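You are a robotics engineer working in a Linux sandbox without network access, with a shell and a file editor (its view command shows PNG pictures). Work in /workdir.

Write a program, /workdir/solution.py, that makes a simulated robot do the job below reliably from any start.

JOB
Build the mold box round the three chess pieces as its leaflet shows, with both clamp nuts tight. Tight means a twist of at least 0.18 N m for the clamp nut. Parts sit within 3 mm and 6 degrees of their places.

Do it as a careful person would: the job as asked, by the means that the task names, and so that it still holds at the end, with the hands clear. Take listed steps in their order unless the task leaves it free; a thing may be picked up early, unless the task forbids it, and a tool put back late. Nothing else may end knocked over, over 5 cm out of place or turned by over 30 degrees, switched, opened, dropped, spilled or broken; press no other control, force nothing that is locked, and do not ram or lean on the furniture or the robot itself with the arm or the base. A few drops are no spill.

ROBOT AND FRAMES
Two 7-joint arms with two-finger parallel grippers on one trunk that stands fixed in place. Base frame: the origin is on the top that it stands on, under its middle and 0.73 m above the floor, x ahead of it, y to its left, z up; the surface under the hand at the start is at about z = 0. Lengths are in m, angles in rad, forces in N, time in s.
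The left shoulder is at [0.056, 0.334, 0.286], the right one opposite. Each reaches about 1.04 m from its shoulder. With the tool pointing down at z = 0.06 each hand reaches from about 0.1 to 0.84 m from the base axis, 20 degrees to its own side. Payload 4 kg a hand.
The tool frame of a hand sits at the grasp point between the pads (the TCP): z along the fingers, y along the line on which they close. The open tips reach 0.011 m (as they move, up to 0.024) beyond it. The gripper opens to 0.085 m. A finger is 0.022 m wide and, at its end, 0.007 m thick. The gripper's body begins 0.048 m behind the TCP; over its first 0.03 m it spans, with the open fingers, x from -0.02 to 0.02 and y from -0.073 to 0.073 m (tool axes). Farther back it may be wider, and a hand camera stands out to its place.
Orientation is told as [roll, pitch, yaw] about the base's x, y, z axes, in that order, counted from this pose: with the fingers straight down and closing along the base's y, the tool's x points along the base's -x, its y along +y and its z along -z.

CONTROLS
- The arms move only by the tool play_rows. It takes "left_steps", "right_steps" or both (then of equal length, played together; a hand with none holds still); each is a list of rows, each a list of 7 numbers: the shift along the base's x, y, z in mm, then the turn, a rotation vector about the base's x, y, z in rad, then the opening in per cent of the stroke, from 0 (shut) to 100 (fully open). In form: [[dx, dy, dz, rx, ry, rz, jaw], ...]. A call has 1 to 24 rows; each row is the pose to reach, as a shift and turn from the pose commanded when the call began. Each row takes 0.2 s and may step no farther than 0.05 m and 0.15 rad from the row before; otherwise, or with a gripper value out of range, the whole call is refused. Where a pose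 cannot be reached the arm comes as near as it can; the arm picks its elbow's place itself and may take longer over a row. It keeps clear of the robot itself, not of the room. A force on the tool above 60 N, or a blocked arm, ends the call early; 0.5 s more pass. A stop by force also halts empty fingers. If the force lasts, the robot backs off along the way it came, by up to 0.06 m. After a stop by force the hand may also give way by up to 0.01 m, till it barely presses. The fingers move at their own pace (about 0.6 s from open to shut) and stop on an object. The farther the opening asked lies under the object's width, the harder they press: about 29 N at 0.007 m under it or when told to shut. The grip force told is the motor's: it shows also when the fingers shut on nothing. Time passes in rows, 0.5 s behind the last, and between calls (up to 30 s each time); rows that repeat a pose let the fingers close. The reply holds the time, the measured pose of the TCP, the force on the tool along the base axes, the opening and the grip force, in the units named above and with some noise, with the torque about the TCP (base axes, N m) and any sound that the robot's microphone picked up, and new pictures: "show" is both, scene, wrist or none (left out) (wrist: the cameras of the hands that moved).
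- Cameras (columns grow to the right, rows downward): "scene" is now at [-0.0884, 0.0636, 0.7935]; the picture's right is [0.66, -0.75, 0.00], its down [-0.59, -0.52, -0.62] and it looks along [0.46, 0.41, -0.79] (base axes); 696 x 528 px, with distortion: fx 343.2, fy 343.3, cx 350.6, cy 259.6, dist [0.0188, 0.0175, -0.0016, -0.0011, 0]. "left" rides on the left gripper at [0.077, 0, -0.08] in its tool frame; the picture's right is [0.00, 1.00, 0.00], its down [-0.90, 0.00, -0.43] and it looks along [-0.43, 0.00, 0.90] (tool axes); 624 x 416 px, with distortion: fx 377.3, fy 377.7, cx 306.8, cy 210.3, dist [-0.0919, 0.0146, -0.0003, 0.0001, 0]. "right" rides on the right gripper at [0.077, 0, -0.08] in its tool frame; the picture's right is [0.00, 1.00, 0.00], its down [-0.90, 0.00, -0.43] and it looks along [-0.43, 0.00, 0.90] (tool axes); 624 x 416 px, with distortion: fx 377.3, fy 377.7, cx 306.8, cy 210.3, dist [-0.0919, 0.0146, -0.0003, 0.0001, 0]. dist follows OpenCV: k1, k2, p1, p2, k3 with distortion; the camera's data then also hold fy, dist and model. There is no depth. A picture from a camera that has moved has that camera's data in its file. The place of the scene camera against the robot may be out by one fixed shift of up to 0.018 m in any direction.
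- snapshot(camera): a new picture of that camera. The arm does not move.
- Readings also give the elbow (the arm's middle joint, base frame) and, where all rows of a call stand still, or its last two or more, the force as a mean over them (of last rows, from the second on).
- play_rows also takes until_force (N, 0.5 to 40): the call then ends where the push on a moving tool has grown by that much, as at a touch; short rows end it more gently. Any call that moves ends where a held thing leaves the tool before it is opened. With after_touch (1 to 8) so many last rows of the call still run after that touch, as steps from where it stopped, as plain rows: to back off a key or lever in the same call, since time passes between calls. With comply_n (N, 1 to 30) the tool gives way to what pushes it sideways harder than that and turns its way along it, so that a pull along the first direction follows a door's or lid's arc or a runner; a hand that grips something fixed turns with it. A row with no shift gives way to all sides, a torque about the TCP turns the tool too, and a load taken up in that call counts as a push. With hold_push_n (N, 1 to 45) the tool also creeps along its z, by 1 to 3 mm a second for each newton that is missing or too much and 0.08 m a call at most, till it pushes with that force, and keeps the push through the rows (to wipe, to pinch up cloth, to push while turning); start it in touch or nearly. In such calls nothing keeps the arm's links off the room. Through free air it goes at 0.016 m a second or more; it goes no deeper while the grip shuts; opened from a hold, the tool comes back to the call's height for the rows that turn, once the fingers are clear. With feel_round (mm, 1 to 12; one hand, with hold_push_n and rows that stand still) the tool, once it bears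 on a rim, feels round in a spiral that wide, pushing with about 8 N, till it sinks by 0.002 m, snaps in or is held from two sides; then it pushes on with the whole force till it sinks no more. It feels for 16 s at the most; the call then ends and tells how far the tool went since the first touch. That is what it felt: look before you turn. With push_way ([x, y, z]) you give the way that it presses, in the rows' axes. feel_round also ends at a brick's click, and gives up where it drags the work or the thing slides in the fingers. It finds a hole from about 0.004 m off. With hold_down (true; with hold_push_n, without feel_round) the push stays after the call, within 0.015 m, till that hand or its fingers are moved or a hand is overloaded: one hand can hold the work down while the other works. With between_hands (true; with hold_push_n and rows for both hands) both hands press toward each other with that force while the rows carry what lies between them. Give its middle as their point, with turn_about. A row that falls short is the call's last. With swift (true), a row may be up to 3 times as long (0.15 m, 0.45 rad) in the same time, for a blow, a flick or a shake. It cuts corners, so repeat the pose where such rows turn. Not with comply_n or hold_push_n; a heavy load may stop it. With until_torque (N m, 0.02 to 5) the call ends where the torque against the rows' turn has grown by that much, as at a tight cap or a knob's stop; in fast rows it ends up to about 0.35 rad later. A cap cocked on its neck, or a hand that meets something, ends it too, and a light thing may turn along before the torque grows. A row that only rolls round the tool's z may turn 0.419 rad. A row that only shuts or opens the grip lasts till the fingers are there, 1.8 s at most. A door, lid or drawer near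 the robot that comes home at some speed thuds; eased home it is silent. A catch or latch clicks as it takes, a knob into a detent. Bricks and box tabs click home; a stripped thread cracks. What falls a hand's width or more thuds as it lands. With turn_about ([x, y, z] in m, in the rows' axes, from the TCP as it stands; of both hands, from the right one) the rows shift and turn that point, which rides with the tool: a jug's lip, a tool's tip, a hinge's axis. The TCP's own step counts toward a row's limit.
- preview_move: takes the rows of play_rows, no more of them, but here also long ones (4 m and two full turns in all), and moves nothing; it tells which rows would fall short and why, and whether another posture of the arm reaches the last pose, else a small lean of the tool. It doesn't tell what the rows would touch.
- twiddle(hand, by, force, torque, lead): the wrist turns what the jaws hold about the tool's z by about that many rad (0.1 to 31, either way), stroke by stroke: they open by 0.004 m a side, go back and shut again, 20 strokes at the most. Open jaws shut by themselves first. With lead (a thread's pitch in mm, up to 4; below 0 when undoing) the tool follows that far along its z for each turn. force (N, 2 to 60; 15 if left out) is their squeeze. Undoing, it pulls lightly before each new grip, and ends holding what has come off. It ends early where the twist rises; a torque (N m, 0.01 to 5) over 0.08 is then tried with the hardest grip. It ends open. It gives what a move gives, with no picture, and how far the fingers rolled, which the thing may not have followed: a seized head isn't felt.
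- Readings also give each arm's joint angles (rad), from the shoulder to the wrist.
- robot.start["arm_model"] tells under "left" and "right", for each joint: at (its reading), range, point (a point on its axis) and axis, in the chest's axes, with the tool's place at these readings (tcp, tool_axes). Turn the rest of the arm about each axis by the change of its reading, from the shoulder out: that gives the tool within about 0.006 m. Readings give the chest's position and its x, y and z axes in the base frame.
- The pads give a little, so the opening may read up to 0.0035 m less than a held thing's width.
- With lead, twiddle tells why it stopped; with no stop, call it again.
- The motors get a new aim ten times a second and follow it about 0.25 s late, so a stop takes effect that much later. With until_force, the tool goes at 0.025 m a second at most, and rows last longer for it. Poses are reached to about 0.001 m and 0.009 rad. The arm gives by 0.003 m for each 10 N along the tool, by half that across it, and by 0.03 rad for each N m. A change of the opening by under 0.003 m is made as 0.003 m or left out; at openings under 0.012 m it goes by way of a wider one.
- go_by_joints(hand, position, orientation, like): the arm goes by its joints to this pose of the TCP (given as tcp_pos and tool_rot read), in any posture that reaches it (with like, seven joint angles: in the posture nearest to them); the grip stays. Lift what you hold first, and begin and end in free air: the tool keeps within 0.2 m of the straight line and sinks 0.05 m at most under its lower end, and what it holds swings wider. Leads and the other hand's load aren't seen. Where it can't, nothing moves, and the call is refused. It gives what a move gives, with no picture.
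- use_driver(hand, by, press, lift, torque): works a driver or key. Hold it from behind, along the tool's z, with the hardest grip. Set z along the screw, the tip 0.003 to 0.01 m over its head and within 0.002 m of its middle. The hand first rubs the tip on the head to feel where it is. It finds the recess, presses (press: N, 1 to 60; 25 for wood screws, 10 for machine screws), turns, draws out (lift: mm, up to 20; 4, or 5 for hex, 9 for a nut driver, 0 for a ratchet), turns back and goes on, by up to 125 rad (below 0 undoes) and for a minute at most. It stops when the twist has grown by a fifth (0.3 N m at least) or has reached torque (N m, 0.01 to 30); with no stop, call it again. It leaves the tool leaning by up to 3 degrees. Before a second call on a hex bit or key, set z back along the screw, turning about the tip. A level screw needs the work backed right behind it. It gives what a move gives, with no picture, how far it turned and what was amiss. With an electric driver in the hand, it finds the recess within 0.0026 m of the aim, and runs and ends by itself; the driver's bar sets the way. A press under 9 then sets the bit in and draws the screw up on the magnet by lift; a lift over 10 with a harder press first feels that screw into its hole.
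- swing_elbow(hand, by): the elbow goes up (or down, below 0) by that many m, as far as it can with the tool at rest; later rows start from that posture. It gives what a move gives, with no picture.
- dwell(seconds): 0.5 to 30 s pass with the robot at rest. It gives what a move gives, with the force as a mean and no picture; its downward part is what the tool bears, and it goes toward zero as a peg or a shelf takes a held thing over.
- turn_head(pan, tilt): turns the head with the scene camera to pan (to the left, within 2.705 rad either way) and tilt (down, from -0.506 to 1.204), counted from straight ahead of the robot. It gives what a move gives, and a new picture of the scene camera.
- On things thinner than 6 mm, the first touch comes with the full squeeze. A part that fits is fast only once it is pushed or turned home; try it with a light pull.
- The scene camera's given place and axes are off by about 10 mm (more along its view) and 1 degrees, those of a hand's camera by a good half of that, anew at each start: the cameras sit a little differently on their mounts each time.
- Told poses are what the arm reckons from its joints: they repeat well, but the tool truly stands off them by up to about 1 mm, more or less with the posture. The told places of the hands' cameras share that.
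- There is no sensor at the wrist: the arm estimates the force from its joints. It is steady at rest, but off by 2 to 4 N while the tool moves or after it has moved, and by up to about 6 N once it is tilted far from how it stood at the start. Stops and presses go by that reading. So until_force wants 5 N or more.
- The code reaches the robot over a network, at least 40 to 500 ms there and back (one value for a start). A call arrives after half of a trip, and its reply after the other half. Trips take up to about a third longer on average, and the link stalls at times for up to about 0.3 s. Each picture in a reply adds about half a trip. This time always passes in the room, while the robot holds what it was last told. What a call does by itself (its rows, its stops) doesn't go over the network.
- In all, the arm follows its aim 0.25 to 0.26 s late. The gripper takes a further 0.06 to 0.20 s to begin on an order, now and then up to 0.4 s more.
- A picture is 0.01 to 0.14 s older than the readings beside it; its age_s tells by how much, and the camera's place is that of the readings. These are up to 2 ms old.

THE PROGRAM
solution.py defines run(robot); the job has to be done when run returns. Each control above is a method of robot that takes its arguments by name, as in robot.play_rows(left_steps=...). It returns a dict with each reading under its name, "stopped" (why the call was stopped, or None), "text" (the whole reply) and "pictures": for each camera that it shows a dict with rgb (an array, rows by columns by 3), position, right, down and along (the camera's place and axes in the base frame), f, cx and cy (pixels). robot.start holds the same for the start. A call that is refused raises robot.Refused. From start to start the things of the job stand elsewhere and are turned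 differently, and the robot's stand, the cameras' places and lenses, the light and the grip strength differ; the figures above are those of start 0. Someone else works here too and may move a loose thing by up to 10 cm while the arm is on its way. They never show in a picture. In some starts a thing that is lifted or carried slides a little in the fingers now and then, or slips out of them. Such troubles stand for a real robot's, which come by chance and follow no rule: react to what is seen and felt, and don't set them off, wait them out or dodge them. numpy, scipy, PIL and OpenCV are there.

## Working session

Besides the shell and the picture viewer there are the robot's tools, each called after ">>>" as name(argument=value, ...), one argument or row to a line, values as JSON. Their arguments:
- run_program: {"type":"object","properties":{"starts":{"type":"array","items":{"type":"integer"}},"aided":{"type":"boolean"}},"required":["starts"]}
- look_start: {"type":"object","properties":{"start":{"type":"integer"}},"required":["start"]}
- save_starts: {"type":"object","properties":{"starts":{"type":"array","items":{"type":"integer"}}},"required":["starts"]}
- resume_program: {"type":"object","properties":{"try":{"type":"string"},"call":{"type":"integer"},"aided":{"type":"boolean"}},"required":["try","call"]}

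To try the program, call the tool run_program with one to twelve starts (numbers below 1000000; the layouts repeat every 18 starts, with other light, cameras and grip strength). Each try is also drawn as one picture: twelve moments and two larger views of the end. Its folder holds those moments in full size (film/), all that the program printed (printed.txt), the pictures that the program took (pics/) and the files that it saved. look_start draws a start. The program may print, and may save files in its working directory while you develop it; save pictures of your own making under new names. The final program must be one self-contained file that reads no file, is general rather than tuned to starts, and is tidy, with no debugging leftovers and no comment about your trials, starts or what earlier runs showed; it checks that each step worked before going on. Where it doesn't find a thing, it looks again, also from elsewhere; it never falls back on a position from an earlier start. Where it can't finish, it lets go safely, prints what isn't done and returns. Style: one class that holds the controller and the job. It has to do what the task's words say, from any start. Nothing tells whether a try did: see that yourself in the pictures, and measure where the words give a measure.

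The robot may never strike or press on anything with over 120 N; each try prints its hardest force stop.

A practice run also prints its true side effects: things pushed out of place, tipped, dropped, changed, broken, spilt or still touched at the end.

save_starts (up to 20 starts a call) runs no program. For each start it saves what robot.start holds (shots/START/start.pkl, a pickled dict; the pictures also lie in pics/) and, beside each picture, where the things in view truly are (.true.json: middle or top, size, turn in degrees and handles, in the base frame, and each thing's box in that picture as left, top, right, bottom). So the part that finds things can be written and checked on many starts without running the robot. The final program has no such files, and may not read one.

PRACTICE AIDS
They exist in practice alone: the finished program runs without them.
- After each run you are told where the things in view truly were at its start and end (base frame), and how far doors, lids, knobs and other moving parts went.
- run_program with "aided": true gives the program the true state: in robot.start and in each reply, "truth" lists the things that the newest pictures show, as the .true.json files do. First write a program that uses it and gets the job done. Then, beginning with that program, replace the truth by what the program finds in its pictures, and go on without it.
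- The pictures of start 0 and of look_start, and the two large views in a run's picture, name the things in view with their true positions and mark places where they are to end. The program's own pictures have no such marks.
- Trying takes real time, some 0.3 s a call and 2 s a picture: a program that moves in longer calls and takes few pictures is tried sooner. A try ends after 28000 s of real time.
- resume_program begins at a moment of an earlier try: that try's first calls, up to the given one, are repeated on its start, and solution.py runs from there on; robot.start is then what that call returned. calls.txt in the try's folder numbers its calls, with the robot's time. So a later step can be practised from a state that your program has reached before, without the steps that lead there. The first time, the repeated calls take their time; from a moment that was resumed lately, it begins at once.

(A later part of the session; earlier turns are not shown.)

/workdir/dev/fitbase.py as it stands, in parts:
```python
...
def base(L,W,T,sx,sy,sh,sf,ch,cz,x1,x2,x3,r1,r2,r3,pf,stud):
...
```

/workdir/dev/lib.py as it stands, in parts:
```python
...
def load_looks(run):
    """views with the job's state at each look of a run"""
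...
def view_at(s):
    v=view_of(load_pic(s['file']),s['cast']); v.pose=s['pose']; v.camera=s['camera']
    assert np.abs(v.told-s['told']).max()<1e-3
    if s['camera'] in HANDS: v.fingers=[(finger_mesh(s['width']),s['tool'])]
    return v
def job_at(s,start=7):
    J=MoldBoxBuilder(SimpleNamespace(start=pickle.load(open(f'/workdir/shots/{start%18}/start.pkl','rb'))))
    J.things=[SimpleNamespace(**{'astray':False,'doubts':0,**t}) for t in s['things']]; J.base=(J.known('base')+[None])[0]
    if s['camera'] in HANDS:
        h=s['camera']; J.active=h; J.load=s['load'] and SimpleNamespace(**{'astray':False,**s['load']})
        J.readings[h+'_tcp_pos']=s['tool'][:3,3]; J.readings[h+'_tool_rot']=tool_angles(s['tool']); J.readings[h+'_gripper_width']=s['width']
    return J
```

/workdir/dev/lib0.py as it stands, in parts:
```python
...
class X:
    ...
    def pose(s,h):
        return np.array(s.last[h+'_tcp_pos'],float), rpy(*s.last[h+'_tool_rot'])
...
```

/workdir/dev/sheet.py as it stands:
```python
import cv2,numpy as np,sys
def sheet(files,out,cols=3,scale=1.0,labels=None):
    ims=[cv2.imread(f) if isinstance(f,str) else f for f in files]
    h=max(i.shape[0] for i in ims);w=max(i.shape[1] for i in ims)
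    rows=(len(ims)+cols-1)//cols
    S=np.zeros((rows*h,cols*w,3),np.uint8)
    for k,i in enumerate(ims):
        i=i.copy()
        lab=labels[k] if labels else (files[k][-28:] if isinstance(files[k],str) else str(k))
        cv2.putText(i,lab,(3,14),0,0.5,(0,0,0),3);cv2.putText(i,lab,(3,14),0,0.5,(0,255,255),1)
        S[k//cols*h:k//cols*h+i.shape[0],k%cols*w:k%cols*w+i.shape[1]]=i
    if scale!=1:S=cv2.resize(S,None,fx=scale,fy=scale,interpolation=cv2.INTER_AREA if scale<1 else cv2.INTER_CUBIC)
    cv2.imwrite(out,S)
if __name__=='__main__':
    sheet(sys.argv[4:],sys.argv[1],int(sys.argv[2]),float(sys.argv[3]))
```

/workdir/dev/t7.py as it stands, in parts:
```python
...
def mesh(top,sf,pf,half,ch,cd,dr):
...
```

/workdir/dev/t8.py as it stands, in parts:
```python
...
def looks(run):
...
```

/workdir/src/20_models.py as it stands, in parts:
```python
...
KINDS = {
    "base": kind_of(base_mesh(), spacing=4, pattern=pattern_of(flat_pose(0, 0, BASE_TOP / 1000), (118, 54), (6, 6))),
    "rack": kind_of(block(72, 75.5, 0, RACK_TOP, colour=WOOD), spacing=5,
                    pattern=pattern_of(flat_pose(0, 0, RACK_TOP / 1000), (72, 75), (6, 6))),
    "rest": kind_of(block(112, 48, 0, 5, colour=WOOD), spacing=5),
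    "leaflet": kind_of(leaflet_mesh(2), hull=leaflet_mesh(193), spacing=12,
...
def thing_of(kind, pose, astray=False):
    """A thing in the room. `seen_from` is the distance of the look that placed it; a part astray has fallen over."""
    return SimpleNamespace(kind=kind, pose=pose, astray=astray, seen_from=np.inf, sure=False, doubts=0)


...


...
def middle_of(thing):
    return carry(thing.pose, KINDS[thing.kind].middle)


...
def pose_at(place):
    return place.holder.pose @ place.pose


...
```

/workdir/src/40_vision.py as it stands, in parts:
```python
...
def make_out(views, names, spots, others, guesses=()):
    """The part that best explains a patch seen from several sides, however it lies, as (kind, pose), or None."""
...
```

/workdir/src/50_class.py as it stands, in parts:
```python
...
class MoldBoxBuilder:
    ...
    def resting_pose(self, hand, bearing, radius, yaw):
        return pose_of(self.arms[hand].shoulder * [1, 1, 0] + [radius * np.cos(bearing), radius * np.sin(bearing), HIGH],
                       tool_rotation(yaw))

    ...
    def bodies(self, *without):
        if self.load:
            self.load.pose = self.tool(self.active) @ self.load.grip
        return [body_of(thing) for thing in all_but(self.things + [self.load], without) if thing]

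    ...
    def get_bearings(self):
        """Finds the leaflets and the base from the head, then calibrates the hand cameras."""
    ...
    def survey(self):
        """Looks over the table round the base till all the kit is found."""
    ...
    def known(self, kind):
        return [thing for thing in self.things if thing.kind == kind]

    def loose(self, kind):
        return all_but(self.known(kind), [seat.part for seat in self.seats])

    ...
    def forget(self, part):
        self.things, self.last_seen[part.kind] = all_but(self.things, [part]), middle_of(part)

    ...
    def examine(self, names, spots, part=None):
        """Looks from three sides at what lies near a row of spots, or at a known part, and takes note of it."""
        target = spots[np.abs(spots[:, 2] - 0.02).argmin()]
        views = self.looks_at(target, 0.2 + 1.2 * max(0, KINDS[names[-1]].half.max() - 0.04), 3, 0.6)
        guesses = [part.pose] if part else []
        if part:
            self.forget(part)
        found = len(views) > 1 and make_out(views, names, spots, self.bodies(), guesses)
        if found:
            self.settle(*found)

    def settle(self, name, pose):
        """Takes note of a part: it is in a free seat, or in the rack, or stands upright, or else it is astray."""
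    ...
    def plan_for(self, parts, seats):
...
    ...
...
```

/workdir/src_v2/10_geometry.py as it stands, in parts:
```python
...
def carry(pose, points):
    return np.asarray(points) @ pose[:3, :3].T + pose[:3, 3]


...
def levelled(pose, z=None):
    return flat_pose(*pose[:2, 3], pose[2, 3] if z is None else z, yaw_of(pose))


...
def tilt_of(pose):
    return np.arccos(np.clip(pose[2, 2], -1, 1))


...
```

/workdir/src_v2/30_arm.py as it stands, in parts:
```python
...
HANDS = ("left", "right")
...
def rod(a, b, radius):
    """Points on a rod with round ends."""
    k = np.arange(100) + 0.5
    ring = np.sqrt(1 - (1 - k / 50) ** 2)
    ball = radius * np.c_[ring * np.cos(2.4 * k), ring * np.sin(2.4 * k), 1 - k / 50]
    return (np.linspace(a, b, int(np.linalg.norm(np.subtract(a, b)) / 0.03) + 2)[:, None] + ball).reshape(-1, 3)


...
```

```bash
                 and apart(upright, pose_at(seat)) < 0.004 and abs(upright[2, 3] - seat.pose[2, 3]) < 0.003 + seat.stop]
        slots = [slot for rack in self.known("rack") if "wall" in name for slot in rack_places(rack, name, np.eye(3))
                 if np.abs((inverse(pose_at(slot)) @ upright)[1:3, 3]).max() < 0.003 and apart(upright, pose_at(slot)) < 0.04]
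        if tilt_of(upright) < 0.1 and seats:
            seats[0].part, part.pose = part, pose_at(seats[0])
        elif tilt_of(upright) < 0.1 and slots:
            part.pose = pose_at(slots[0]) @ flat_pose((inverse(pose_at(slots[0])) @ upright)[0, 3], 0)
        elif name == "frame":
            part.pose = upright
        elif tilt_of(upright) < 0.1 and "wall" not in name:
            part.pose = grounded(kind, levelled(upright))
        else:
            part.astray = part.sure = True
        self.things.append(part)

    def track(self, holder, view, guess=None):
        """Brings the pose of the base or the rack, and of the parts in it, up to date; tells whether it was seen."""
        start = holder.pose if guess is None else guess
        for doubt, count in ((doubt_of(1, 0.4, 0.1, 0.15), 40), (doubt_of(3, 0.4, 0.1, 1.5), 120)):
            if holder is self.base:
                result, parts = self.fit_base([view], start, doubt), [seat.part for seat in self.seats if seat.part]
            else:
                result = fit([view], KINDS["rack"].mesh, start, doubt, self.bodies(holder))
                parts = [wall for name in PARTS[ORANGE] for wall in self.loose(name) if not wall.astray]
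            if result.support > 0.55 and result.count >= count:
                shift = levelled(result.pose, 0) @ inverse(holder.pose)
                for thing in [holder] + parts:
                    thing.pose = shift @ thing.pose
                return True
        return False

    def watch_base(self, views):
        """Adds a picture of the whole base to some views; the base is searched for if it has been moved."""
        for distance in (0.3, 0.36, 0.42):
            view = self.look_at(self.base.pose[:3, 3], distance, unlike=views)
            if view is not None:
                views.append(view)
                if self.track(self.base, view) or self.track(self.base, view, levelled(self.find_base(view).pose, 0)):
                    return view
        raise RuntimeError("the mold base was not found")

    def sits(self, seat, view):
        """Whether a picture shows a seat's part in place, or None where too little of it is in sight."""
        part, others = seat.part, self.bodies(seat.part)
        if "wall" in seat.kind:
            return shows_wall(view, part, others)
        result = fit([view], KINDS[seat.kind].face, part.pose, doubt_of(1.5, 0.5, 0.5, 1.5), others, (6, 3, 2.5))
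        if result.count < 40:
            return None
        return bool(result.support > 0.45 and apart(result.pose, part.pose) < 0.0025)

    def inspect(self):
        """Looks at the parts on the base; a seat whose part is plainly not in it is free again."""
        seats, views = [seat for seat in self.seats if seat.part], []
        verdicts = [[] for _ in seats]
        for _ in range(3):
            view = self.watch_base(views)
            for seat, said in zip(seats, verdicts):
                said.append(True in said or self.sits(seat, view))
            if all(True in said or False not in said for said in verdicts):
                return
        for seat, said in zip(seats, verdicts):
            if True not in said and said.count(False) >= 2:
                print(f"a {seat.kind} is not in its seat")
                self.forget(seat.part)
                seat.part, self.tight = None, False

    # ---- Planning ----

    def hover_over(self, kind, pose, grasp, width):
        """The tool's pose over a grasp, high enough for the part to clear everything."""
        low = min(lowest(pose @ grasp, gripper_boxes(width)), height_of(kind, pose)[0])
        return shifted(pose @ grasp, UP * (self.flight() - low))

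    def handling(self, hand, kind, pose, grasp, width, cloud):
        """The strain of holding a part at a pose in this grasp and of the way up from there, and the posture."""
        opening = min(width + kind.room, STROKE)
        cost, joints = self.strain(hand, pose @ grasp, opening, cloud)
        if cost < np.inf:
            cost = max(cost, self.strain(hand, self.hover_over(kind, pose, grasp, width), opening, cloud)[0])
        return cost, joints

    def mistrust(self, hand, pose):
        """How like a grasp is to those that went wrong."""
        return sum(np.exp(4 * np.trace(pose[:3, :3].T @ other[:3, :3]) - 12) for used, other in self.failed
                   if used == hand and apart(pose, other) < 0.02)

    def plan(self, parts, places, gone=(), enough=0.0):
        """The easiest way to take one of the parts to one of the places, or None; a cost under `enough` will do."""
        kind, grasps = KINDS[parts[0].kind], grasps_of(parts[0].kind)
        ways = [(place, place.pose @ way) for place in places for way in kind.turns]
        leans = np.array([leans_of(grasps, place.holder.pose @ way, 0, 0.01 if place.stop else MOST_LEAN, 0.1)
                          for place, way in ways])
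        picks, memo, best = [], {}, SimpleNamespace(cost=np.inf)
        for part, hand in product(parts, self.mounts):
            floor = height_of(kind, part.pose)[0] if part.astray else 0
            costs, cloud = leans_of(grasps, part.pose, floor, MOST_LEAN, 0.7) + grasps.poor, self.cloud(hand, [part, *gone])
            bounds = costs + leans.min(0) + 0.4
            picks += [(bounds[k], costs[k], hand, part, cloud, k) for k in np.flatnonzero(bounds < np.inf)]
        for bound, cost, hand, part, cloud, k in sorted(picks, key=lambda pick: pick[0]):
            if best.cost <= max(bound, enough):
                break
            grasp, width = grasps.poses[k], grasps.widths[k]
            strain, joints = self.handling(hand, kind, part.pose, grasp, width, cloud)
            if strain == np.inf:
                continue
            cost += strain + self.effort(hand, joints) + self.mistrust(hand, part.pose @ grasp)
            for w in np.argsort(leans[:, k]):
                if cost + leans[w, k] + 0.2 >= best.cost:
                    break
                place, way = ways[w]
                key = hand, id(part), ((place.holder.pose @ way @ grasp).round(3) + 0.0).tobytes()
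                if key not in memo:
                    memo[key] = self.handling(hand, kind, place.holder.pose @ way, grasp, width, cloud)
                strain, posture = memo[key]
                total = cost + leans[w, k] + strain + (0.04 * np.abs(posture - joints).max() if strain < np.inf else 0)
                if total < best.cost:
                    best = SimpleNamespace(cost=total, hand=hand, part=part, grasp=grasp, width=width, place=place, way=way)
        return best if best.cost < np.inf else None

    def plan_for(self, parts, seats):
        """A plan to take a part to a seat, or else to a stop from where it can be brought nearer to one."""
        name, goals = parts[0].kind, list(seats)
        plan = self.plan(parts, seats) if "wall" in name or not parts[0].astray else None
        gone = parts if len(parts) == 1 else []
        for stance in KINDS[name].stances if plan is None else ():
            stops = [stop for stop in self.stops(name, stance, gone)
                     if self.plan([thing_of(name, pose_at(stop), stop.astray)], goals, gone, 9)]
            plan = self.plan(parts, stops) if stops else None
            if plan:
                break
            goals += stops
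        return plan

    def stops(self, name, stance, gone):
        """Free places where a part can be put down in a stance: a wall on edge in the rack, all else on the table."""
        kind, racks, upright = KINDS[name], self.known("rack"), stance[2, 2] > 0.9
        if "wall" in name and abs(stance[2, 1]) < 0.5:
            places, cloud = [place for rack in racks for place in rack_places(rack, name, stance)], self.cloud(None, gone + racks)
        else:
            cloud = self.cloud(None, gone)
            yaws = [0] if upright and len(kind.turns) == ROUND else np.arange(6) * np.pi / 3
            places = [place_of(name, self.table, resting(kind, turn((0, 0, yaw)) @ stance, (*spot, 0)), astray=not upright)
                      for spot in self.free_spots(cloud) for yaw in yaws]
        return [place for place in places if box_gap(pose_at(place), kind.box, cloud) > 0.008]

    def free_spots(self, cloud):
        """A few points of the table among the kit's things that have room round them and are easy to reach."""
        grid = np.dstack(np.meshgrid(*map(np.arange, self.area.min(0), self.area.max(0), (0.015, 0.015)))).reshape(-1, 2)
        grid = grid[Delaunay(self.area).find_simplex(grid) >= 0]
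        room = KDTree(cloud[cloud[:, 2] < 0.15, :2]).query(grid)[0]
        reach = np.abs([np.linalg.norm(grid - arm.shoulder[:2], axis=1) - 0.45 for arm in self.arms.values()])
        costs, spots = np.where(room > 0.03, reach.min(0) + 0.3 * reach.max(0) - 5 * room.clip(0, 0.08), np.inf), []
        while len(spots) < 6 and costs.min() < np.inf:
            spots.append(grid[costs.argmin()])
            costs[np.linalg.norm(grid - spots[-1], axis=1) < 0.07] = np.inf
        return spots

    # ---- Handling ----

    def measure(self, part, view):
        """Brings a part's pose up to date from close by; tells whether it is sure."""
        if part.astray:
            part.sure = shows_part(view, part, self.bodies(part))
        elif part.kind == "frame":
            result = fit([view], *body_of(part), doubt_of(4, 2, 3, 3), self.bodies(part), axes=part.pose)
            part.sure = result.support > 0.6
            if part.sure:
                part.pose = grounded(KINDS["frame"], result.pose)
        elif "wall" in part.kind:
            part.sure = self.track(self.known("rack")[0], view)
        self.notice(view)
        part.doubts += not part.sure
        if part.doubts >= 3:
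            self.forget(part)
        return part.sure and any(thing is part for thing in self.things)

    def approach(self, seats):
        """Hovers over a part for one of the seats; returns the plan once a close look bears it out, else None."""
        name, kind = seats[0].kind, KINDS[seats[0].kind]
        parts = [part for part in self.loose(name) if part.astray][:1] or self.loose(name)
        plan = self.plan_for(parts, seats)
        if plan is None:
            for part in parts:
                self.forget(part)
            raise RuntimeError(f"there is no way to take the {name}")
        for _ in range(4):
            part, hand = plan.part, plan.hand
            self.jaws[hand] = min(plan.width + kind.room, STROKE)
            self.travel(hand, self.hover_over(kind, part.pose, plan.grasp, plan.width))
            tried = hand, part.pose @ plan.grasp
            if not self.measure(part, self.look(hand)) or part.kind != name:
                self.failed.append(tried)
                return None
            plan = self.plan([part], seats if any(plan.place is seat for seat in seats) else [plan.place])
            if plan is None:
                return None
            step = step_between(self.tool(hand), self.hover_over(kind, part.pose, plan.grasp, plan.width))
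            if plan.hand == hand and np.linalg.norm(step[:3]) < 0.02 and np.linalg.norm(step[3:]) < 0.3:
                return plan
        return None

    def check_load(self, hand):
        if self.load and self.width(hand) < self.load.width - 0.0042:
            name, self.load = self.load.kind, None
            self.last_seen[name] = self.tool(hand)[:3, 3] * [1, 1, 0]
            raise RuntimeError(f"the {name} slipped out of the fingers")

    def reach_round(self, hand, part, grasp):
        """Lets the open fingers down round a part."""
        goal = part.pose @ grasp
        self.descend(hand, goal)
        if np.linalg.norm(self.tool(hand)[:3, 3] - goal[:3, 3]) > 0.0035:
            raise RuntimeError(f"the fingers did not get round the {part.kind}")

    def grip(self, plan):
        """Comes down between the pads' planes, looks once more and shuts the fingers on a part."""
        hand, part, kind = plan.hand, plan.part, KINDS[plan.part.kind]
        goal = part.pose @ plan.grasp
        way = UP - goal[2, 1] * goal[:3, 1]
        clear = height_of(kind, part.pose)[1] + 0.012 - lowest(goal, gripper_boxes(plan.width))
        self.jaws[hand] = min(plan.width + kind.room, STROKE)
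        self.move(hand, self.hover_over(kind, part.pose, plan.grasp, plan.width))
        self.descend(hand, shifted(goal, way * clear / way[2]), 0.01)
        if not shows_part(self.look(hand), part, self.bodies(part)):
            raise RuntimeError(f"the {part.kind} is not where it was")
        self.reach_round(hand, part, plan.grasp)
        self.set_jaws(hand, 0)
        if not -0.0042 < self.width(hand) - plan.width < 0.002:
            raise RuntimeError(f"the fingers did not close on the {part.kind}")

    def pick(self, plan):
        """Takes a part up. One that can't be taken is forgotten, so that it is looked for anew."""
        hand, part = plan.hand, plan.part
        self.failed.append((hand, part.pose @ plan.grasp))
        try:
            self.grip(plan)
        finally:
            self.forget(part)
        self.failed.pop()
        holder, depth = self.table, 0.0
        if "wall" in part.kind and not part.astray:
            holder, depth = self.known("rack")[0], (RACK_TOP - RACK_FLOOR) / 1000
        part.home = place_of(part.kind, holder, inverse(holder.pose) @ part.pose, depth, astray=part.astray)
        part.grip = part.taken = inverse(self.tool(hand)) @ part.pose
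        self.load, part.width = part, plan.width
        self.rise(hand)
        self.check_load(hand)

    def feel_grip(self, hand, view):
        """Brings the load's pose in the fingers up to date; it is taken to have slid only where that is plain."""
        part, tool = self.load, self.tool(hand)
        face, others, pads = face_of(part), self.bodies(part), tool @ pose_of((0, 0, 0.018))
        result = fit([view], face, tool @ part.taken, np.array([1.5, 0.8, 0.4, 2, 3, 2]) / 1000, others, axes=tool)
        if part.width > 0.01 and result.miss > 0.3:
            slid = min((fit([view], face, pads @ nudge([0, 0, slide, 0, swing, 0]) @ inverse(pads) @ tool @ part.taken,
                            np.array([2, 0.8, 3, 4, 80, 4]) / 1000, others, (10, 5, 2.5), pads)
                        for slide, swing in product((0.002, 0.007, 0.012), (0, -0.14, 0.14))), key=lambda fitted: fitted.miss)
            if slid.count >= 60 and slid.support > 0.5 and slid.miss < result.miss - 0.11:
                result, part.taken = slid, inverse(tool) @ slid.pose
        if result.support > 0.5:
            part.grip = inverse(tool) @ result.pose
        return result

    def insert(self, hand, place, way):
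        """Lets the load down into a seat or a slot, from right above it."""
        part, holder, high = self.load, place.holder, self.tool(hand)[2, 3]

        def goal(height, aside=0.0):
            across = pose_at(place)[:3, 1] * aside
            return shifted(holder.pose @ way, UP * height + across) @ inverse(part.grip)

        def seated():
            self.check_load(hand)
            short, run = self.tool(hand)[2, 3] - goal(place.stop)[2, 3], place.depth - place.stop
            return short < min(run / 2, max(0.005, run / 4))

        for aside in (0, 0, 0) if holder is self.base else (0, 0.0015, -0.0015, 0.003, -0.003):
            for height in (place.depth + 0.012, place.depth + 0.004):
                view = self.look(hand)
                if not self.track(holder, view) and holder is self.base and height > place.depth + 0.01:
                    self.watch_base([])
                    self.travel(hand, shifted(goal(0), UP * (high - goal(0)[2, 3])))
                    view = self.look(hand)
                    self.track(holder, view)
                self.feel_grip(hand, view)
                self.descend(hand, goal(height, aside), 0.01)
                self.check_load(hand)
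            self.descend(hand, goal(place.stop - 0.0015, aside), 0.003)
            if not seated() and holder is self.base:
                self.play(hand, [self.tool(hand)] * 2, hold_push_n=TOUCH, feel_round=3, push_way=[0, 0, -1])
                self.descend(hand, self.at_height(hand, goal(place.stop - 0.0015)[2, 3]), 0.003)
            if seated():
                return
            self.move(hand, self.at_height(hand, high), 0.012)
            self.check_load(hand)
        raise RuntimeError(f"the {part.kind} did not go into its place")

    def lower(self, hand, goal):
        """Lets the load down to a pose of the tool, or till it bears on something."""
        if self.descend(hand, shifted(goal, UP * 0.02), 0.01):
            self.descend(hand, shifted(goal, UP * -0.0015), 0.003)
        self.check_load(hand)

    def release(self, hand, pose):
        part, self.load = self.load, None
        part.pose, part.sure, part.seen_from, part.doubts = pose, False, np.inf, 0
        self.things.append(part)
        self.set_jaws(hand, part.width + KINDS[part.kind].room * 0.7)

    def deliver(self, hand, place, way):
        """Carries the load to a place and lets go of it there. One that was astray is to be looked over."""
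        part, pose = self.load, place.holder.pose @ way
        self.travel(hand, self.hover_over(KINDS[part.kind], pose, inverse(part.grip), part.width))
        if place.depth:
            self.insert(hand, place, way)
        else:
            self.lower(hand, pose @ inverse(part.grip))
        if place.stop:
            self.roll(hand, 0.5 * np.sign(self.joints(hand)[6] or 1), hold_push_n=6)
        self.release(hand, pose_at(place))
        if place.holder is self.base:
            place.part = part
        part.astray = place.astray or (part.astray and place.holder is not self.base)

    def let_go(self):
        """Frees the working hand. A part that is still in it goes back, or at least down where the hand is."""
        hand = self.active
        try:
            if self.load:
                self.deliver(hand, self.load.home, self.load.home.pose)
        except RuntimeError as trouble:
            print(trouble)
        if self.load:
            part = self.load
            self.lower(hand, shifted(self.tool(hand), -UP * (self.headroom(hand, self.tool(hand)) + self.flight())))
            self.release(hand, self.tool(hand) @ part.grip)
            part.astray = True
        if hand:
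            if self.jaws[hand] == 0:
                self.set_jaws(hand, self.width(hand) + 0.014)
            self.rise(hand)

    # ---- The clamp nuts ----

    def roll(self, hand, angle, **options):
        tool, count = self.tool(hand), int(abs(angle) / 0.3) + 1
        self.play(hand, [tool @ flat_pose(0, 0, 0, angle * (k + 1) / count) for k in range(count)], **options)

    def twiddle(self, hand, turns, torque):
        """Turns the nut between the fingers by so many turns, or till it takes a torque; tells whether it did."""
        left, way = 2 * np.pi * abs(turns), np.sign(turns)
        for _ in range(int(abs(turns)) + 2):
            reply = self.call("twiddle", hand=hand, by=float(way * min(left, 12.5)), force=150 * torque,
                              torque=torque, lead=float(way * PITCH))
            self.jaws[hand], left = self.width(hand), left - abs(reply["fingers rolled"])
            if reply["stopped"] and "twist" not in reply["stopped"]:
                raise RuntimeError(f"the nut could not be turned: {reply['stopped']}")
            if reply["stopped"] or left < 0.3:
                break
        return bool(reply["stopped"])

    def take_nut(self, seat):
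        """Brings open fingers round a nut on its stud; returns the hand."""
        kind = KINDS["nut"]
        plan = self.plan([seat.part], [seat])
        if not plan:
            raise RuntimeError("there is no way to the nut")
        self.jaws[plan.hand] = plan.width + 0.012
        for _ in range(3):
            self.travel(plan.hand, self.hover_over(kind, seat.part.pose, plan.grasp, plan.width))
            if self.track(self.base, self.look(plan.hand)):
                self.move(plan.hand, shifted(seat.part.pose @ plan.grasp, UP * 0.022))
                self.reach_round(plan.hand, seat.part, plan.grasp)
                return plan.hand
            self.watch_base([])
        raise RuntimeError("the mold box could not be made out over the nut")

    def screw_down(self, seat, torque, back=0.0):
        """Turns a nut till it takes a torque, and then back by some turns."""
        hand = self.take_nut(seat)
        if not self.twiddle(hand, 9, torque):
            raise RuntimeError("the nut does not get tight")
        if back:
            self.twiddle(hand, -back, torque)
        self.rise(hand)

    def clamp(self):
        """Tightens the nuts in turn; a single one would lever the frame up over the nearer wall."""
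        first, second = self.seats[-2:]
        self.screw_down(second, SNUG, 0.4)
        for seat in (first, second, first):
            self.screw_down(seat, TIGHT)
        self.tight = True

    # ---- The steps ----

    def fill(self, seats):
        """Brings a part to one of the seats, which are all of one kind, or one stop nearer to them."""
        plan = self.approach(seats)
        if plan is None:
            return
        hand, place = plan.hand, plan.place
        self.pick(plan)
        self.deliver(hand, place, plan.way)
        if place.stop:
            self.twiddle(hand, 5, SNUG)
        self.rise(hand)
        if place.part:
            view = self.look(hand)
            if not (self.track(self.base, view) and self.sits(place, view)):
                self.inspect()

    def advance(self):
        """Does the next thing that the job needs; tells whether there was one."""
        free = [seat for seat in self.seats if seat.part is None]
        unsure = [part for part in self.things if part.astray and not part.sure]
        if not self.mounts:
            self.get_bearings()
            self.survey()
        elif self.upset:
            self.let_go()
            self.inspect()
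        elif unsure:
            self.examine([unsure[0].kind], np.tile(middle_of(unsure[0]), (64, 1)), unsure[0])
        elif free and self.missing(free[0].kind):
            self.seek(free[0].kind)
        elif free:
            self.fill([seat for seat in free if seat.kind == free[0].kind])
        elif not self.tight:
            self.clamp()
            self.inspect()
        else:
            return False
        self.upset = False
        return True

    def run(self):
        troubles = []
        for _ in range(ROUNDS):
            try:
                if not self.advance():
                    break
            except RuntimeError as trouble:
                print(trouble)
                troubles.append(str(trouble))
                self.upset = True
                if len(troubles) >= SETBACKS or troubles[-4:] == 4 * troubles[-1:]:
                    break
        try:
            self.let_go()
            if self.active:
                self.park(self.active)
        except RuntimeError as trouble:
            print(trouble)
        undone = [f"a {seat.kind} is not in place" for seat in self.seats if seat.part is None]
        undone += [] if self.tight else ["the clamp nuts are not tight"]
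        print("Not done: " + "; ".join(undone) if undone else "The mold box is built and clamped.")


def run(robot):
    MoldBoxBuilder(robot).run()
EOF
python3 - <<'EOF'
p='/workdir/src/20_models.py'; s=open(p).read()
s=s.replace('''def body_of(thing):''','''def all_but(things, some):
    return [thing for thing in things if not any(thing is other for other in some)]


def body_of(thing):''')
open(p,'w').write(s)
p='/workdir/src/40_vision.py'; s=open(p).read()
s=s.replace('''def fit_into_patches(''','''def adopt(part, view, kind, pose):
    """Takes over what a picture shows of a part. It is sure once a close look bears out an earlier one."""
    distance = np.linalg.norm(pose[:3, 3] - view.pose[:3, 3])
    part.sure = distance < 0.3 and apart(part.pose, pose) < 0.006
    if kind == "post":
        pose, plain = turned_by_grooves(view, pose)
        part.sure &= plain > 0.4
    part.kind, part.pose, part.seen_from = kind, pose, distance


def fit_into_patches(''')
open(p,'w').write(s)
EOF
dev/build.sh; python3 -m pyflakes solution.py 2>&1 | head; cp -r src src_v2
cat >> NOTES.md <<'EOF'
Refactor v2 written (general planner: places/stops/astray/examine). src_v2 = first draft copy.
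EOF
```

```text
python3.13: No module named pyflakes
```

```bash
cd /workdir; python3 - <<'EOF'
p='/workdir/src/50_class.py'; s=open(p).read()
def rep(a,b):
    global s
    assert s.count(a)==1,(a,s.count(a)); s=s.replace(a,b)
rep('''        guesses = [part.pose] if part else []
        if part:
            self.forget(part)
        found = len(views) > 1 and make_out(views, names, spots, self.bodies(), guesses)
        if found:
            self.settle(*found)
''','''        guesses = []
        if part:
            self.forget(part)
            guesses = [part.pose]
        elif "wall" in names[0]:
            guesses = [pose_at(slot) for slot in self.stops(names[0], np.eye(3), [])]
        found = len(views) > 1 and make_out(views, names, spots, self.bodies(), guesses)
        if found and all(np.linalg.norm(middle_of(other) - middle_of(thing_of(*found))) > 0.005
                         for name in names for other in self.known(name)):
            self.settle(*found)
''')
rep('''            self.get_bearings()
            self.survey()
''','''            self.get_bearings()
        elif not len(self.area):
            self.survey()
''')
open(p,'w').write(s)
p='dev/lib.py'; s=open(p).read()
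rep("J.base=(J.known('base')+[None])[0]","""b=J.known('base')
    if b: J.base.pose=b[0].pose; J.things=[J.base]+all_but(J.things,b)
    J.mounts={h:np.eye(4) for h in HANDS}
    J.parked={h:np.vstack([rod(J.arms[h].shoulder,J.arms[h].shoulder+[0,0,0.4],0.07),rod(J.resting_pose(h,1.6*g,0.27,0)[:3,3]+[0,0,0.08],J.resting_pose(h,1.6*g,0.27,0)[:3,3]+[0,0,0.3],0.11)]) for h,g in zip(HANDS,(1,-1))}
    if b: J.area=np.vstack([carry(t.pose,KINDS[t.kind].mesh.points)[:,:2] for t in J.things if t.kind!='leaflet'])
    for seat in J.seats:
        seat.part=next((t for t in J.known(seat.kind) if np.linalg.norm(t.pose[:3,3]-pose_at(seat)[:3,3])<0.003),None)""")
rep("v.camera=s['camera']\n","v.camera=s['camera']; v.yaw=0\n")
open(p,'w').write(s)
EOF
cat > dev/t26.py <<'EOF'
from lib import *
def say(J,p):
    if not p: return 'NONE <<<<<<'
    a,b=p.part.pose@p.grasp,p.place.holder.pose@p.way@p.grasp
    return f"{p.cost:.2f} {p.hand} lean {np.degrees(np.arccos(-a[2,2])):.0f}/{np.degrees(np.arccos(-b[2,2])):.0f} w{p.width*1000:.0f} -> {p.place.holder.kind} {pose_at(p.place)[:3,3].round(3)} tilt {np.degrees(tilt_of(p.place.pose)):.0f}"
if __name__=='__main__':
  for run in sys.argv[1:]:
    st=int(run.split('start')[1]); L=load_looks(run) if st!=1 else None
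    if L is None:
        f=open('/workdir/runs/013_start1/looks.pkl','rb'); L=[]
        try:
            while 1: L.append(pickle.load(f))
        except EOFError: pass
    s=next(s for s in L if s['camera']!='scene' and s['width']<0.08); J=job_at(s,st); print('==',run,len(J.things))
    if not J.known('rest'): J.things+=[thing_of('rest',levelled(f.pose,0)) for f in J.known('frame')]
    for seat in J.seats:
        if seat.part: continue
        for hop in range(3):
            t0=time.time(); parts=J.loose(seat.kind)
            if not parts: print('   no',seat.kind); break
            p=J.plan_for(parts,[q for q in J.seats if q.kind==seat.kind and not q.part])
            if not p or p.cost>1.5 or p.place.holder is not J.base or time.time()-t0>4: print('  ',seat.kind,(p.part if p else parts[0]).pose[:2,3].round(3),say(J,p),round(time.time()-t0,1),flush=True)
            if not p: break
            p.part.pose=pose_at(p.place)
            if p.place.holder is J.base: p.place.part=p.part; break
        if all(q.part for q in J.seats): break
EOF
cd dev; (timeout 550 python3 t26.py 013_start15 013_start5 014_start9 014_start13 014_start11 > /tmp/a.txt 2>&1 &) ; time timeout 550 python3 t26.py 012_start0 013_start1 013_start2 013_start3 014_start10 > /tmp/b.txt 2>&1; sleep 15; cat /tmp/a.txt /tmp/b.txt
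```

```text
== 013_start15 17
   bishop [ 0.155 -0.285] NONE <<<<<< 17.1
   short wall [ 0.607 -0.074] 1.51 right lean 0/0 w5 -> base [ 0.499 -0.07   0.016] tilt 0 4.3
   short wall [ 0.687 -0.074] 1.69 right lean 0/0 w5 -> base [ 0.363 -0.069  0.016] tilt 0 1.4
   long wall [ 0.727 -0.075] 1.83 right lean 20/20 w5 -> base [ 0.431 -0.106  0.016] tilt 0 0.2
   frame [0.448 0.071] 1.56 right lean 0/0 w16 -> base [ 0.431 -0.07   0.078] tilt 0 8.5
   nut [ 0.488 -0.159] 1.34 right lean 0/0 w26 -> base [ 0.533 -0.07   0.086] tilt 0 7.4
== 013_start5 18
   short wall [0.373 0.204] 1.55 right lean 0/0 w5 -> base [0.39  0.118 0.016] tilt 0 4.0
   short wall [0.374 0.284] 1.95 right lean 0/0 w5 -> base [ 0.356 -0.014  0.016] tilt 0 2.5
   frame [0.184 0.054] 1.97 right lean 11/0 w16 -> base [0.373 0.052 0.078] tilt 0 1.3
Traceback (most recent call last):
  File "/workdir/dev/t26.py", line 8, in <module>
    st=int(run.split('start')[1]); L=load_looks(run) if st!=1 else None
                                     ~~~~~~~~~~^^^^^
  File "/workdir/dev/lib.py", line 25, in load_looks
    out=[]; f=open(f'{run}/looks.pkl','rb')
              ~~~~^^^^^^^^^^^^^^^^^^^^^^^^^
FileNotFoundError: [Errno 2] No such file or directory: '/workdir/runs/014_start9/looks.pkl'
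== 012_start0 18
   short wall [0.374 0.604] 1.72 left lean 0/0 w5 -> base [0.362 0.37  0.016] tilt 0 1.8
   frame [0.224 0.354] 3.33 right lean 25/30 w16 -> base [0.365 0.437 0.078] tilt 0 6.3
   nut [0.138 0.569] 1.21 left lean 10/10 w26 -> table [0.464 0.143 0.   ] tilt 0 3.3
== 013_start1 18
   bishop [0.267 0.287] 2.03 left lean 10/10 w18 -> base [0.369 0.428 0.011] tilt 0 4.9
   pawn [0.316 0.635] 1.47 left lean 0/0 w18 -> base [0.369 0.391 0.011] tilt 0 4.3
   post [0.218 0.238] 2.05 left lean 20/20 w20 -> base [0.333 0.362 0.008] tilt 0 1.9
   short wall [0.373 0.604] 1.70 left lean 0/0 w5 -> base [0.369 0.362 0.016] tilt 0 1.5
   frame [0.23  0.445] 2.85 left lean 20/20 w16 -> base [0.369 0.43  0.078] tilt 0 2.0
   nut [0.145 0.54 ] 1.72 left lean 20/20 w26 -> table [0.419 0.187 0.   ] tilt 0 6.2
   nut [0.142 0.357] NONE <<<<<< 13.5
== 013_start2 18
   no bishop
   short wall [0.375 0.305] 1.70 left lean 0/0 w5 -> base [ 0.392 -0.012  0.016] tilt 0 4.3
   frame [0.23 0.13] 1.57 right lean 0/0 w16 -> base [0.386 0.055 0.078] tilt 0 2.5
   nut [0.361 0.22 ] 1.63 left lean 0/0 w26 -> base [ 0.396 -0.046  0.086] tilt 0 6.6
== 013_start3 18
   post [0.209 0.21 ] 2.07 left lean 20/20 w20 -> base [0.285 0.412 0.008] tilt 0 3.8
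   post [0.215 0.278] 2.02 left lean 20/20 w20 -> base [0.357 0.412 0.008] tilt 0 2.0
   short wall [0.326 0.734] 1.52 left lean 0/0 w5 -> base [0.321 0.548 0.016] tilt 0 3.2
   short wall [0.325 0.654] 1.82 left lean 0/0 w5 -> base [0.321 0.412 0.016] tilt 0 2.0
   frame [0.181 0.48 ] 2.62 left lean 21/20 w16 -> base [0.321 0.48  0.078] tilt 0 1.9
   nut [0.127 0.69 ] 1.24 left lean 0/0 w26 -> base [0.321 0.582 0.086] tilt 0 5.2
   nut [0.076 0.684] 1.55 left lean 0/0 w26 -> base [0.321 0.378 0.086] tilt 0 1.6
== 014_start10 18
   short wall [0.376 0.206] 1.54 right lean 0/0 w5 -> base [ 0.406 -0.018  0.016] tilt 0 4.1
   long wall [0.374 0.326] 1.64 left lean 0/0 w5 -> base [0.444 0.048 0.016] tilt 0 0.1
   frame [0.259 0.01 ] 1.64 right lean 0/0 w16 -> base [0.408 0.05  0.078] tilt 0 4.8
   nut [0.129 0.111] 1.12 right lean 0/0 w26 -> base [ 0.405 -0.052  0.086] tilt 0 4.3
real	2m28.573s
user	2m26.703s
sys	0m1.743s
```

```bash
cd /workdir; cut -c1-260 runs/015_start5/printed.txt | head -40; python3 - <<'EOF'
import pickle,json,glob,numpy as np
for st in range(18):
    s=pickle.load(open(f'shots/{st}/start.pkl','rb'))
    T={}
    for f in glob.glob(f'shots/{st}/pics/*.true.json'):
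        d=json.load(open(f)); d=d if isinstance(d,list) else d.get('things',d)
        for t in d: T[(t['name'],tuple(t['centre']))]=t
    out=[]
    for (n,c) in T:
        if any(k in n for k in('resin','post','nut')):
            r=min(np.hypot(c[0]-0.056,abs(c[1])-0.334),np.hypot(c[0],c[1])+0.02)
            if r<0.14: out.append((n,c[:2],round(float(r),3)))
    print(st,out)
print(s['arm_model']['left']['point'][:3])
EOF
```

```text
wall 22:52:56
[  3 t12 c0 w6] unwind left [-1.545  0.222  0.077  1.244 -0.014  1.677  0.021]
[  5 t18 c0 w10] travel right [0.26 0.25 0.16] [ 0.    0.   -1.57] J [ 1.13  0.86 -0.25  1.04  0.2   1.26  0.22]
{'stopped': None, 'every row is in reach': '', 'truth': [{'name': 'mold base', 'centre': [0.373, 0.052, 0.049], 'size': [0.236, 0.108, 0.097], 'yaw': -105.0, 'tilt': 0, 'foot_top_z': [0.0, 0.097]}, {'name': 'resin rook', 'centre': [0.437, -0.29, 0.025], 'size'
-1.57 0.24 0.327 every row is in reach
-1.57 0.2 0.327 every row is in reach
-1.57 0.184 0.327 right hand would fall short: row 1, 2, 3 (row 1: the arm would meet the robot's body; short by 0.014 m and 0.0 rad; no clear posture reaches the last pose from here; it does with the tool turned by [0.192, 0.192, 0.0] rad about the base axes)
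-1.57 0.17 0.327 right hand would fall short: row 1, 2, 3 (row 1: the arm would meet the robot's body; short by 0.029 m and 0.0 rad; no clear posture reaches the last pose from here)
-1.57 0.15 0.327 right hand would fall short: row 1, 2, 3 (row 1: the arm would meet the robot's body; short by 0.048 m and 0.0 rad; no clear posture reaches the last pose from here)
-1.57 0.056 0.2 right hand would fall short: row 1, 2, 3 (row 1: the arm would meet the other arm; short by 0.104 m and 0.0 rad; no clear posture reaches the last pose from here; it does with the tool turned by [0.192, 0.192, 0.0] rad about the base axes)
-1.57 0.056 0.22 right hand would fall short: row 1, 2, 3 (row 1: the arm would meet the other arm; short by 0.111 m and 0.0 rad; no clear posture reaches the last pose from here; it does with the tool turned by [0.367, 0.367, 0.0] rad about the base axes)
-1.57 0.16 0.0 every row is in reach
-1.57 0.14 0 every row is in reach
-1.57 0.12 0 every row is in reach
-1.57 0.1 0 right hand would fall short: row 3 (row 3: the arm would meet the robot's body; short by 0.03 m and 0.0 rad; no clear posture reaches the last pose from here)
0.0 0.24 0.327 every row is in reach
0.0 0.2 0.327 right hand would fall short: row 1, 2, 3 (row 1: the arm would meet the other arm; short by 0.026 m and 0.401 rad; no clear posture reaches the last pose from here; it does with the tool turned by [0.192, 0.192, 0.0] rad about the base axes)
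0.0 0.184 0.327 right hand would fall short: row 1, 2, 3 (row 1: the arm would meet the other arm; short by 0.039 m and 0.541 rad; no clear posture reaches the last pose from here; it does with the tool turned by [0.367, 0.367, 0.0] rad about the base axes)
0.0 0.17 0.327 right hand would fall short: row 1, 2, 3 (row 1: the arm would meet the other arm; short by 0.049 m and 0.646 rad; no clear posture reaches the last pose from here; it does with the tool turned by [0.367, 0.367, 0.0] rad about the base axes)
0.0 0.15 0.327 right hand would fall short: row 1, 2, 3 (row 1: the arm would meet the other arm; short by 0.066 m and 0.768 rad; no clear posture reaches the last pose from here)
0.0 0.056 0.2 right hand would fall short: row 1, 2, 3 (row 1: the arm would meet the other arm; short by 0.13 m and 0.96 rad; another posture of the arm reaches the last pose)
0.0 0.056 0.22 right hand would fall short: row 1, 2, 3 (row 1: the arm would meet the other arm; short by 0.13 m and 0.977 rad; no clear posture reaches the last pose from here; it does with the tool turned by [0.367, 0.367, 0.0] rad about the base axes)
0.0 0.16 0.0 every row is in reach
0.0 0.14 0 every row is in reach
0.0 0.12 0 every row is in reach
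0.0 0.1 0 right hand would fall short: row 3 (row 3: the arm would meet the robot's body; short by 0.03 m and 0.0 rad; no clear posture reaches the last pose from here; it does with the tool turned by [-0.262, 0.0, 0.0] rad about the base axes)
1.57 0.24 0.327 every row is in reach
1.57 0.2 0.327 every row is in reach
1.57 0.184 0.327 right hand would fall short: row 1, 2, 3 (row 1: the arm would meet the robot's body; short by 0.012 m and 0.349 rad; no clear posture reaches the last pose from here; it does with the tool turned by [0.367, 0.367, 0.0] rad about the base axes
1.57 0.17 0.327 right hand would fall short: row 1, 2, 3 (row 1: the arm would meet the other arm; short by 0.048 m and 1.257 rad; no clear posture reaches the last pose from here)
1.57 0.15 0.327 right hand would fall short: row 1, 2, 3 (row 1: the arm would meet the other arm; short by 0.078 m and 1.798 rad; no clear posture reaches the last pose from here)
1.57 0.056 0.2 right hand would fall short: row 1, 2, 3 (row 1: the arm would meet the robot's body; short by 0.066 m and 0.977 rad; another posture of the arm reaches the last pose)
1.57 0.056 0.22 right hand would fall short: row 1, 2, 3 (row 1: the arm would meet the other arm; short by 0.137 m and 2.059 rad; another posture of the arm reaches the last pose)
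1.57 0.16 0.0 every row is in reach
1.57 0.14 0 every row is in reach
1.57 0.12 0 every row is in reach
1.57 0.1 0 right hand would fall short: row 3 (row 3: the arm would meet the robot's body; short by 0.031 m and 0.0 rad; no clear posture reaches the last pose from here)
[ 38 t18 c0 w20] end
0 []
1 [('corner post', (0.101, 0.225), 0.118), ('clamp nut', (0.144, 0.358), 0.091)]
2 [('resin bishop', (0.081, 0.051), 0.116)]
3 [('corner post', (0.149, 0.317), 0.095)]
4 [('corner post', (0.129, 0.435), 0.125), ('corner post', (0.188, 0.348), 0.133)]
5 [('clamp nut', (0.185, 0.326), 0.129)]
6 [('clamp nut', (0.124, 0.238), 0.118)]
7 [('clamp nut', (0.106, -0.015), 0.127)]
8 []
9 [('resin pawn', (0.144, -0.258), 0.116), ('corner post', (0.099, -0.005), 0.119)]
10 [('corner post', (0.109, -0.05), 0.14)]
11 [('clamp nut', (0.08, 0.076), 0.13)]
12 []
13 [('corner post', (0.092, 0.434), 0.106), ('corner post', (0.045, 0.243), 0.092)]
14 []
15 [('resin bishop', (0.155, -0.286), 0.11)]
16 [('corner post', (0.165, 0.316), 0.11)]
17 [('corner post', (0.107, -0.025), 0.13)]
[[0.06, 0.33, -0.1283], [0.0627, 0.3346, 0.0], [0.1231, 0.307, 0.1997]]
```

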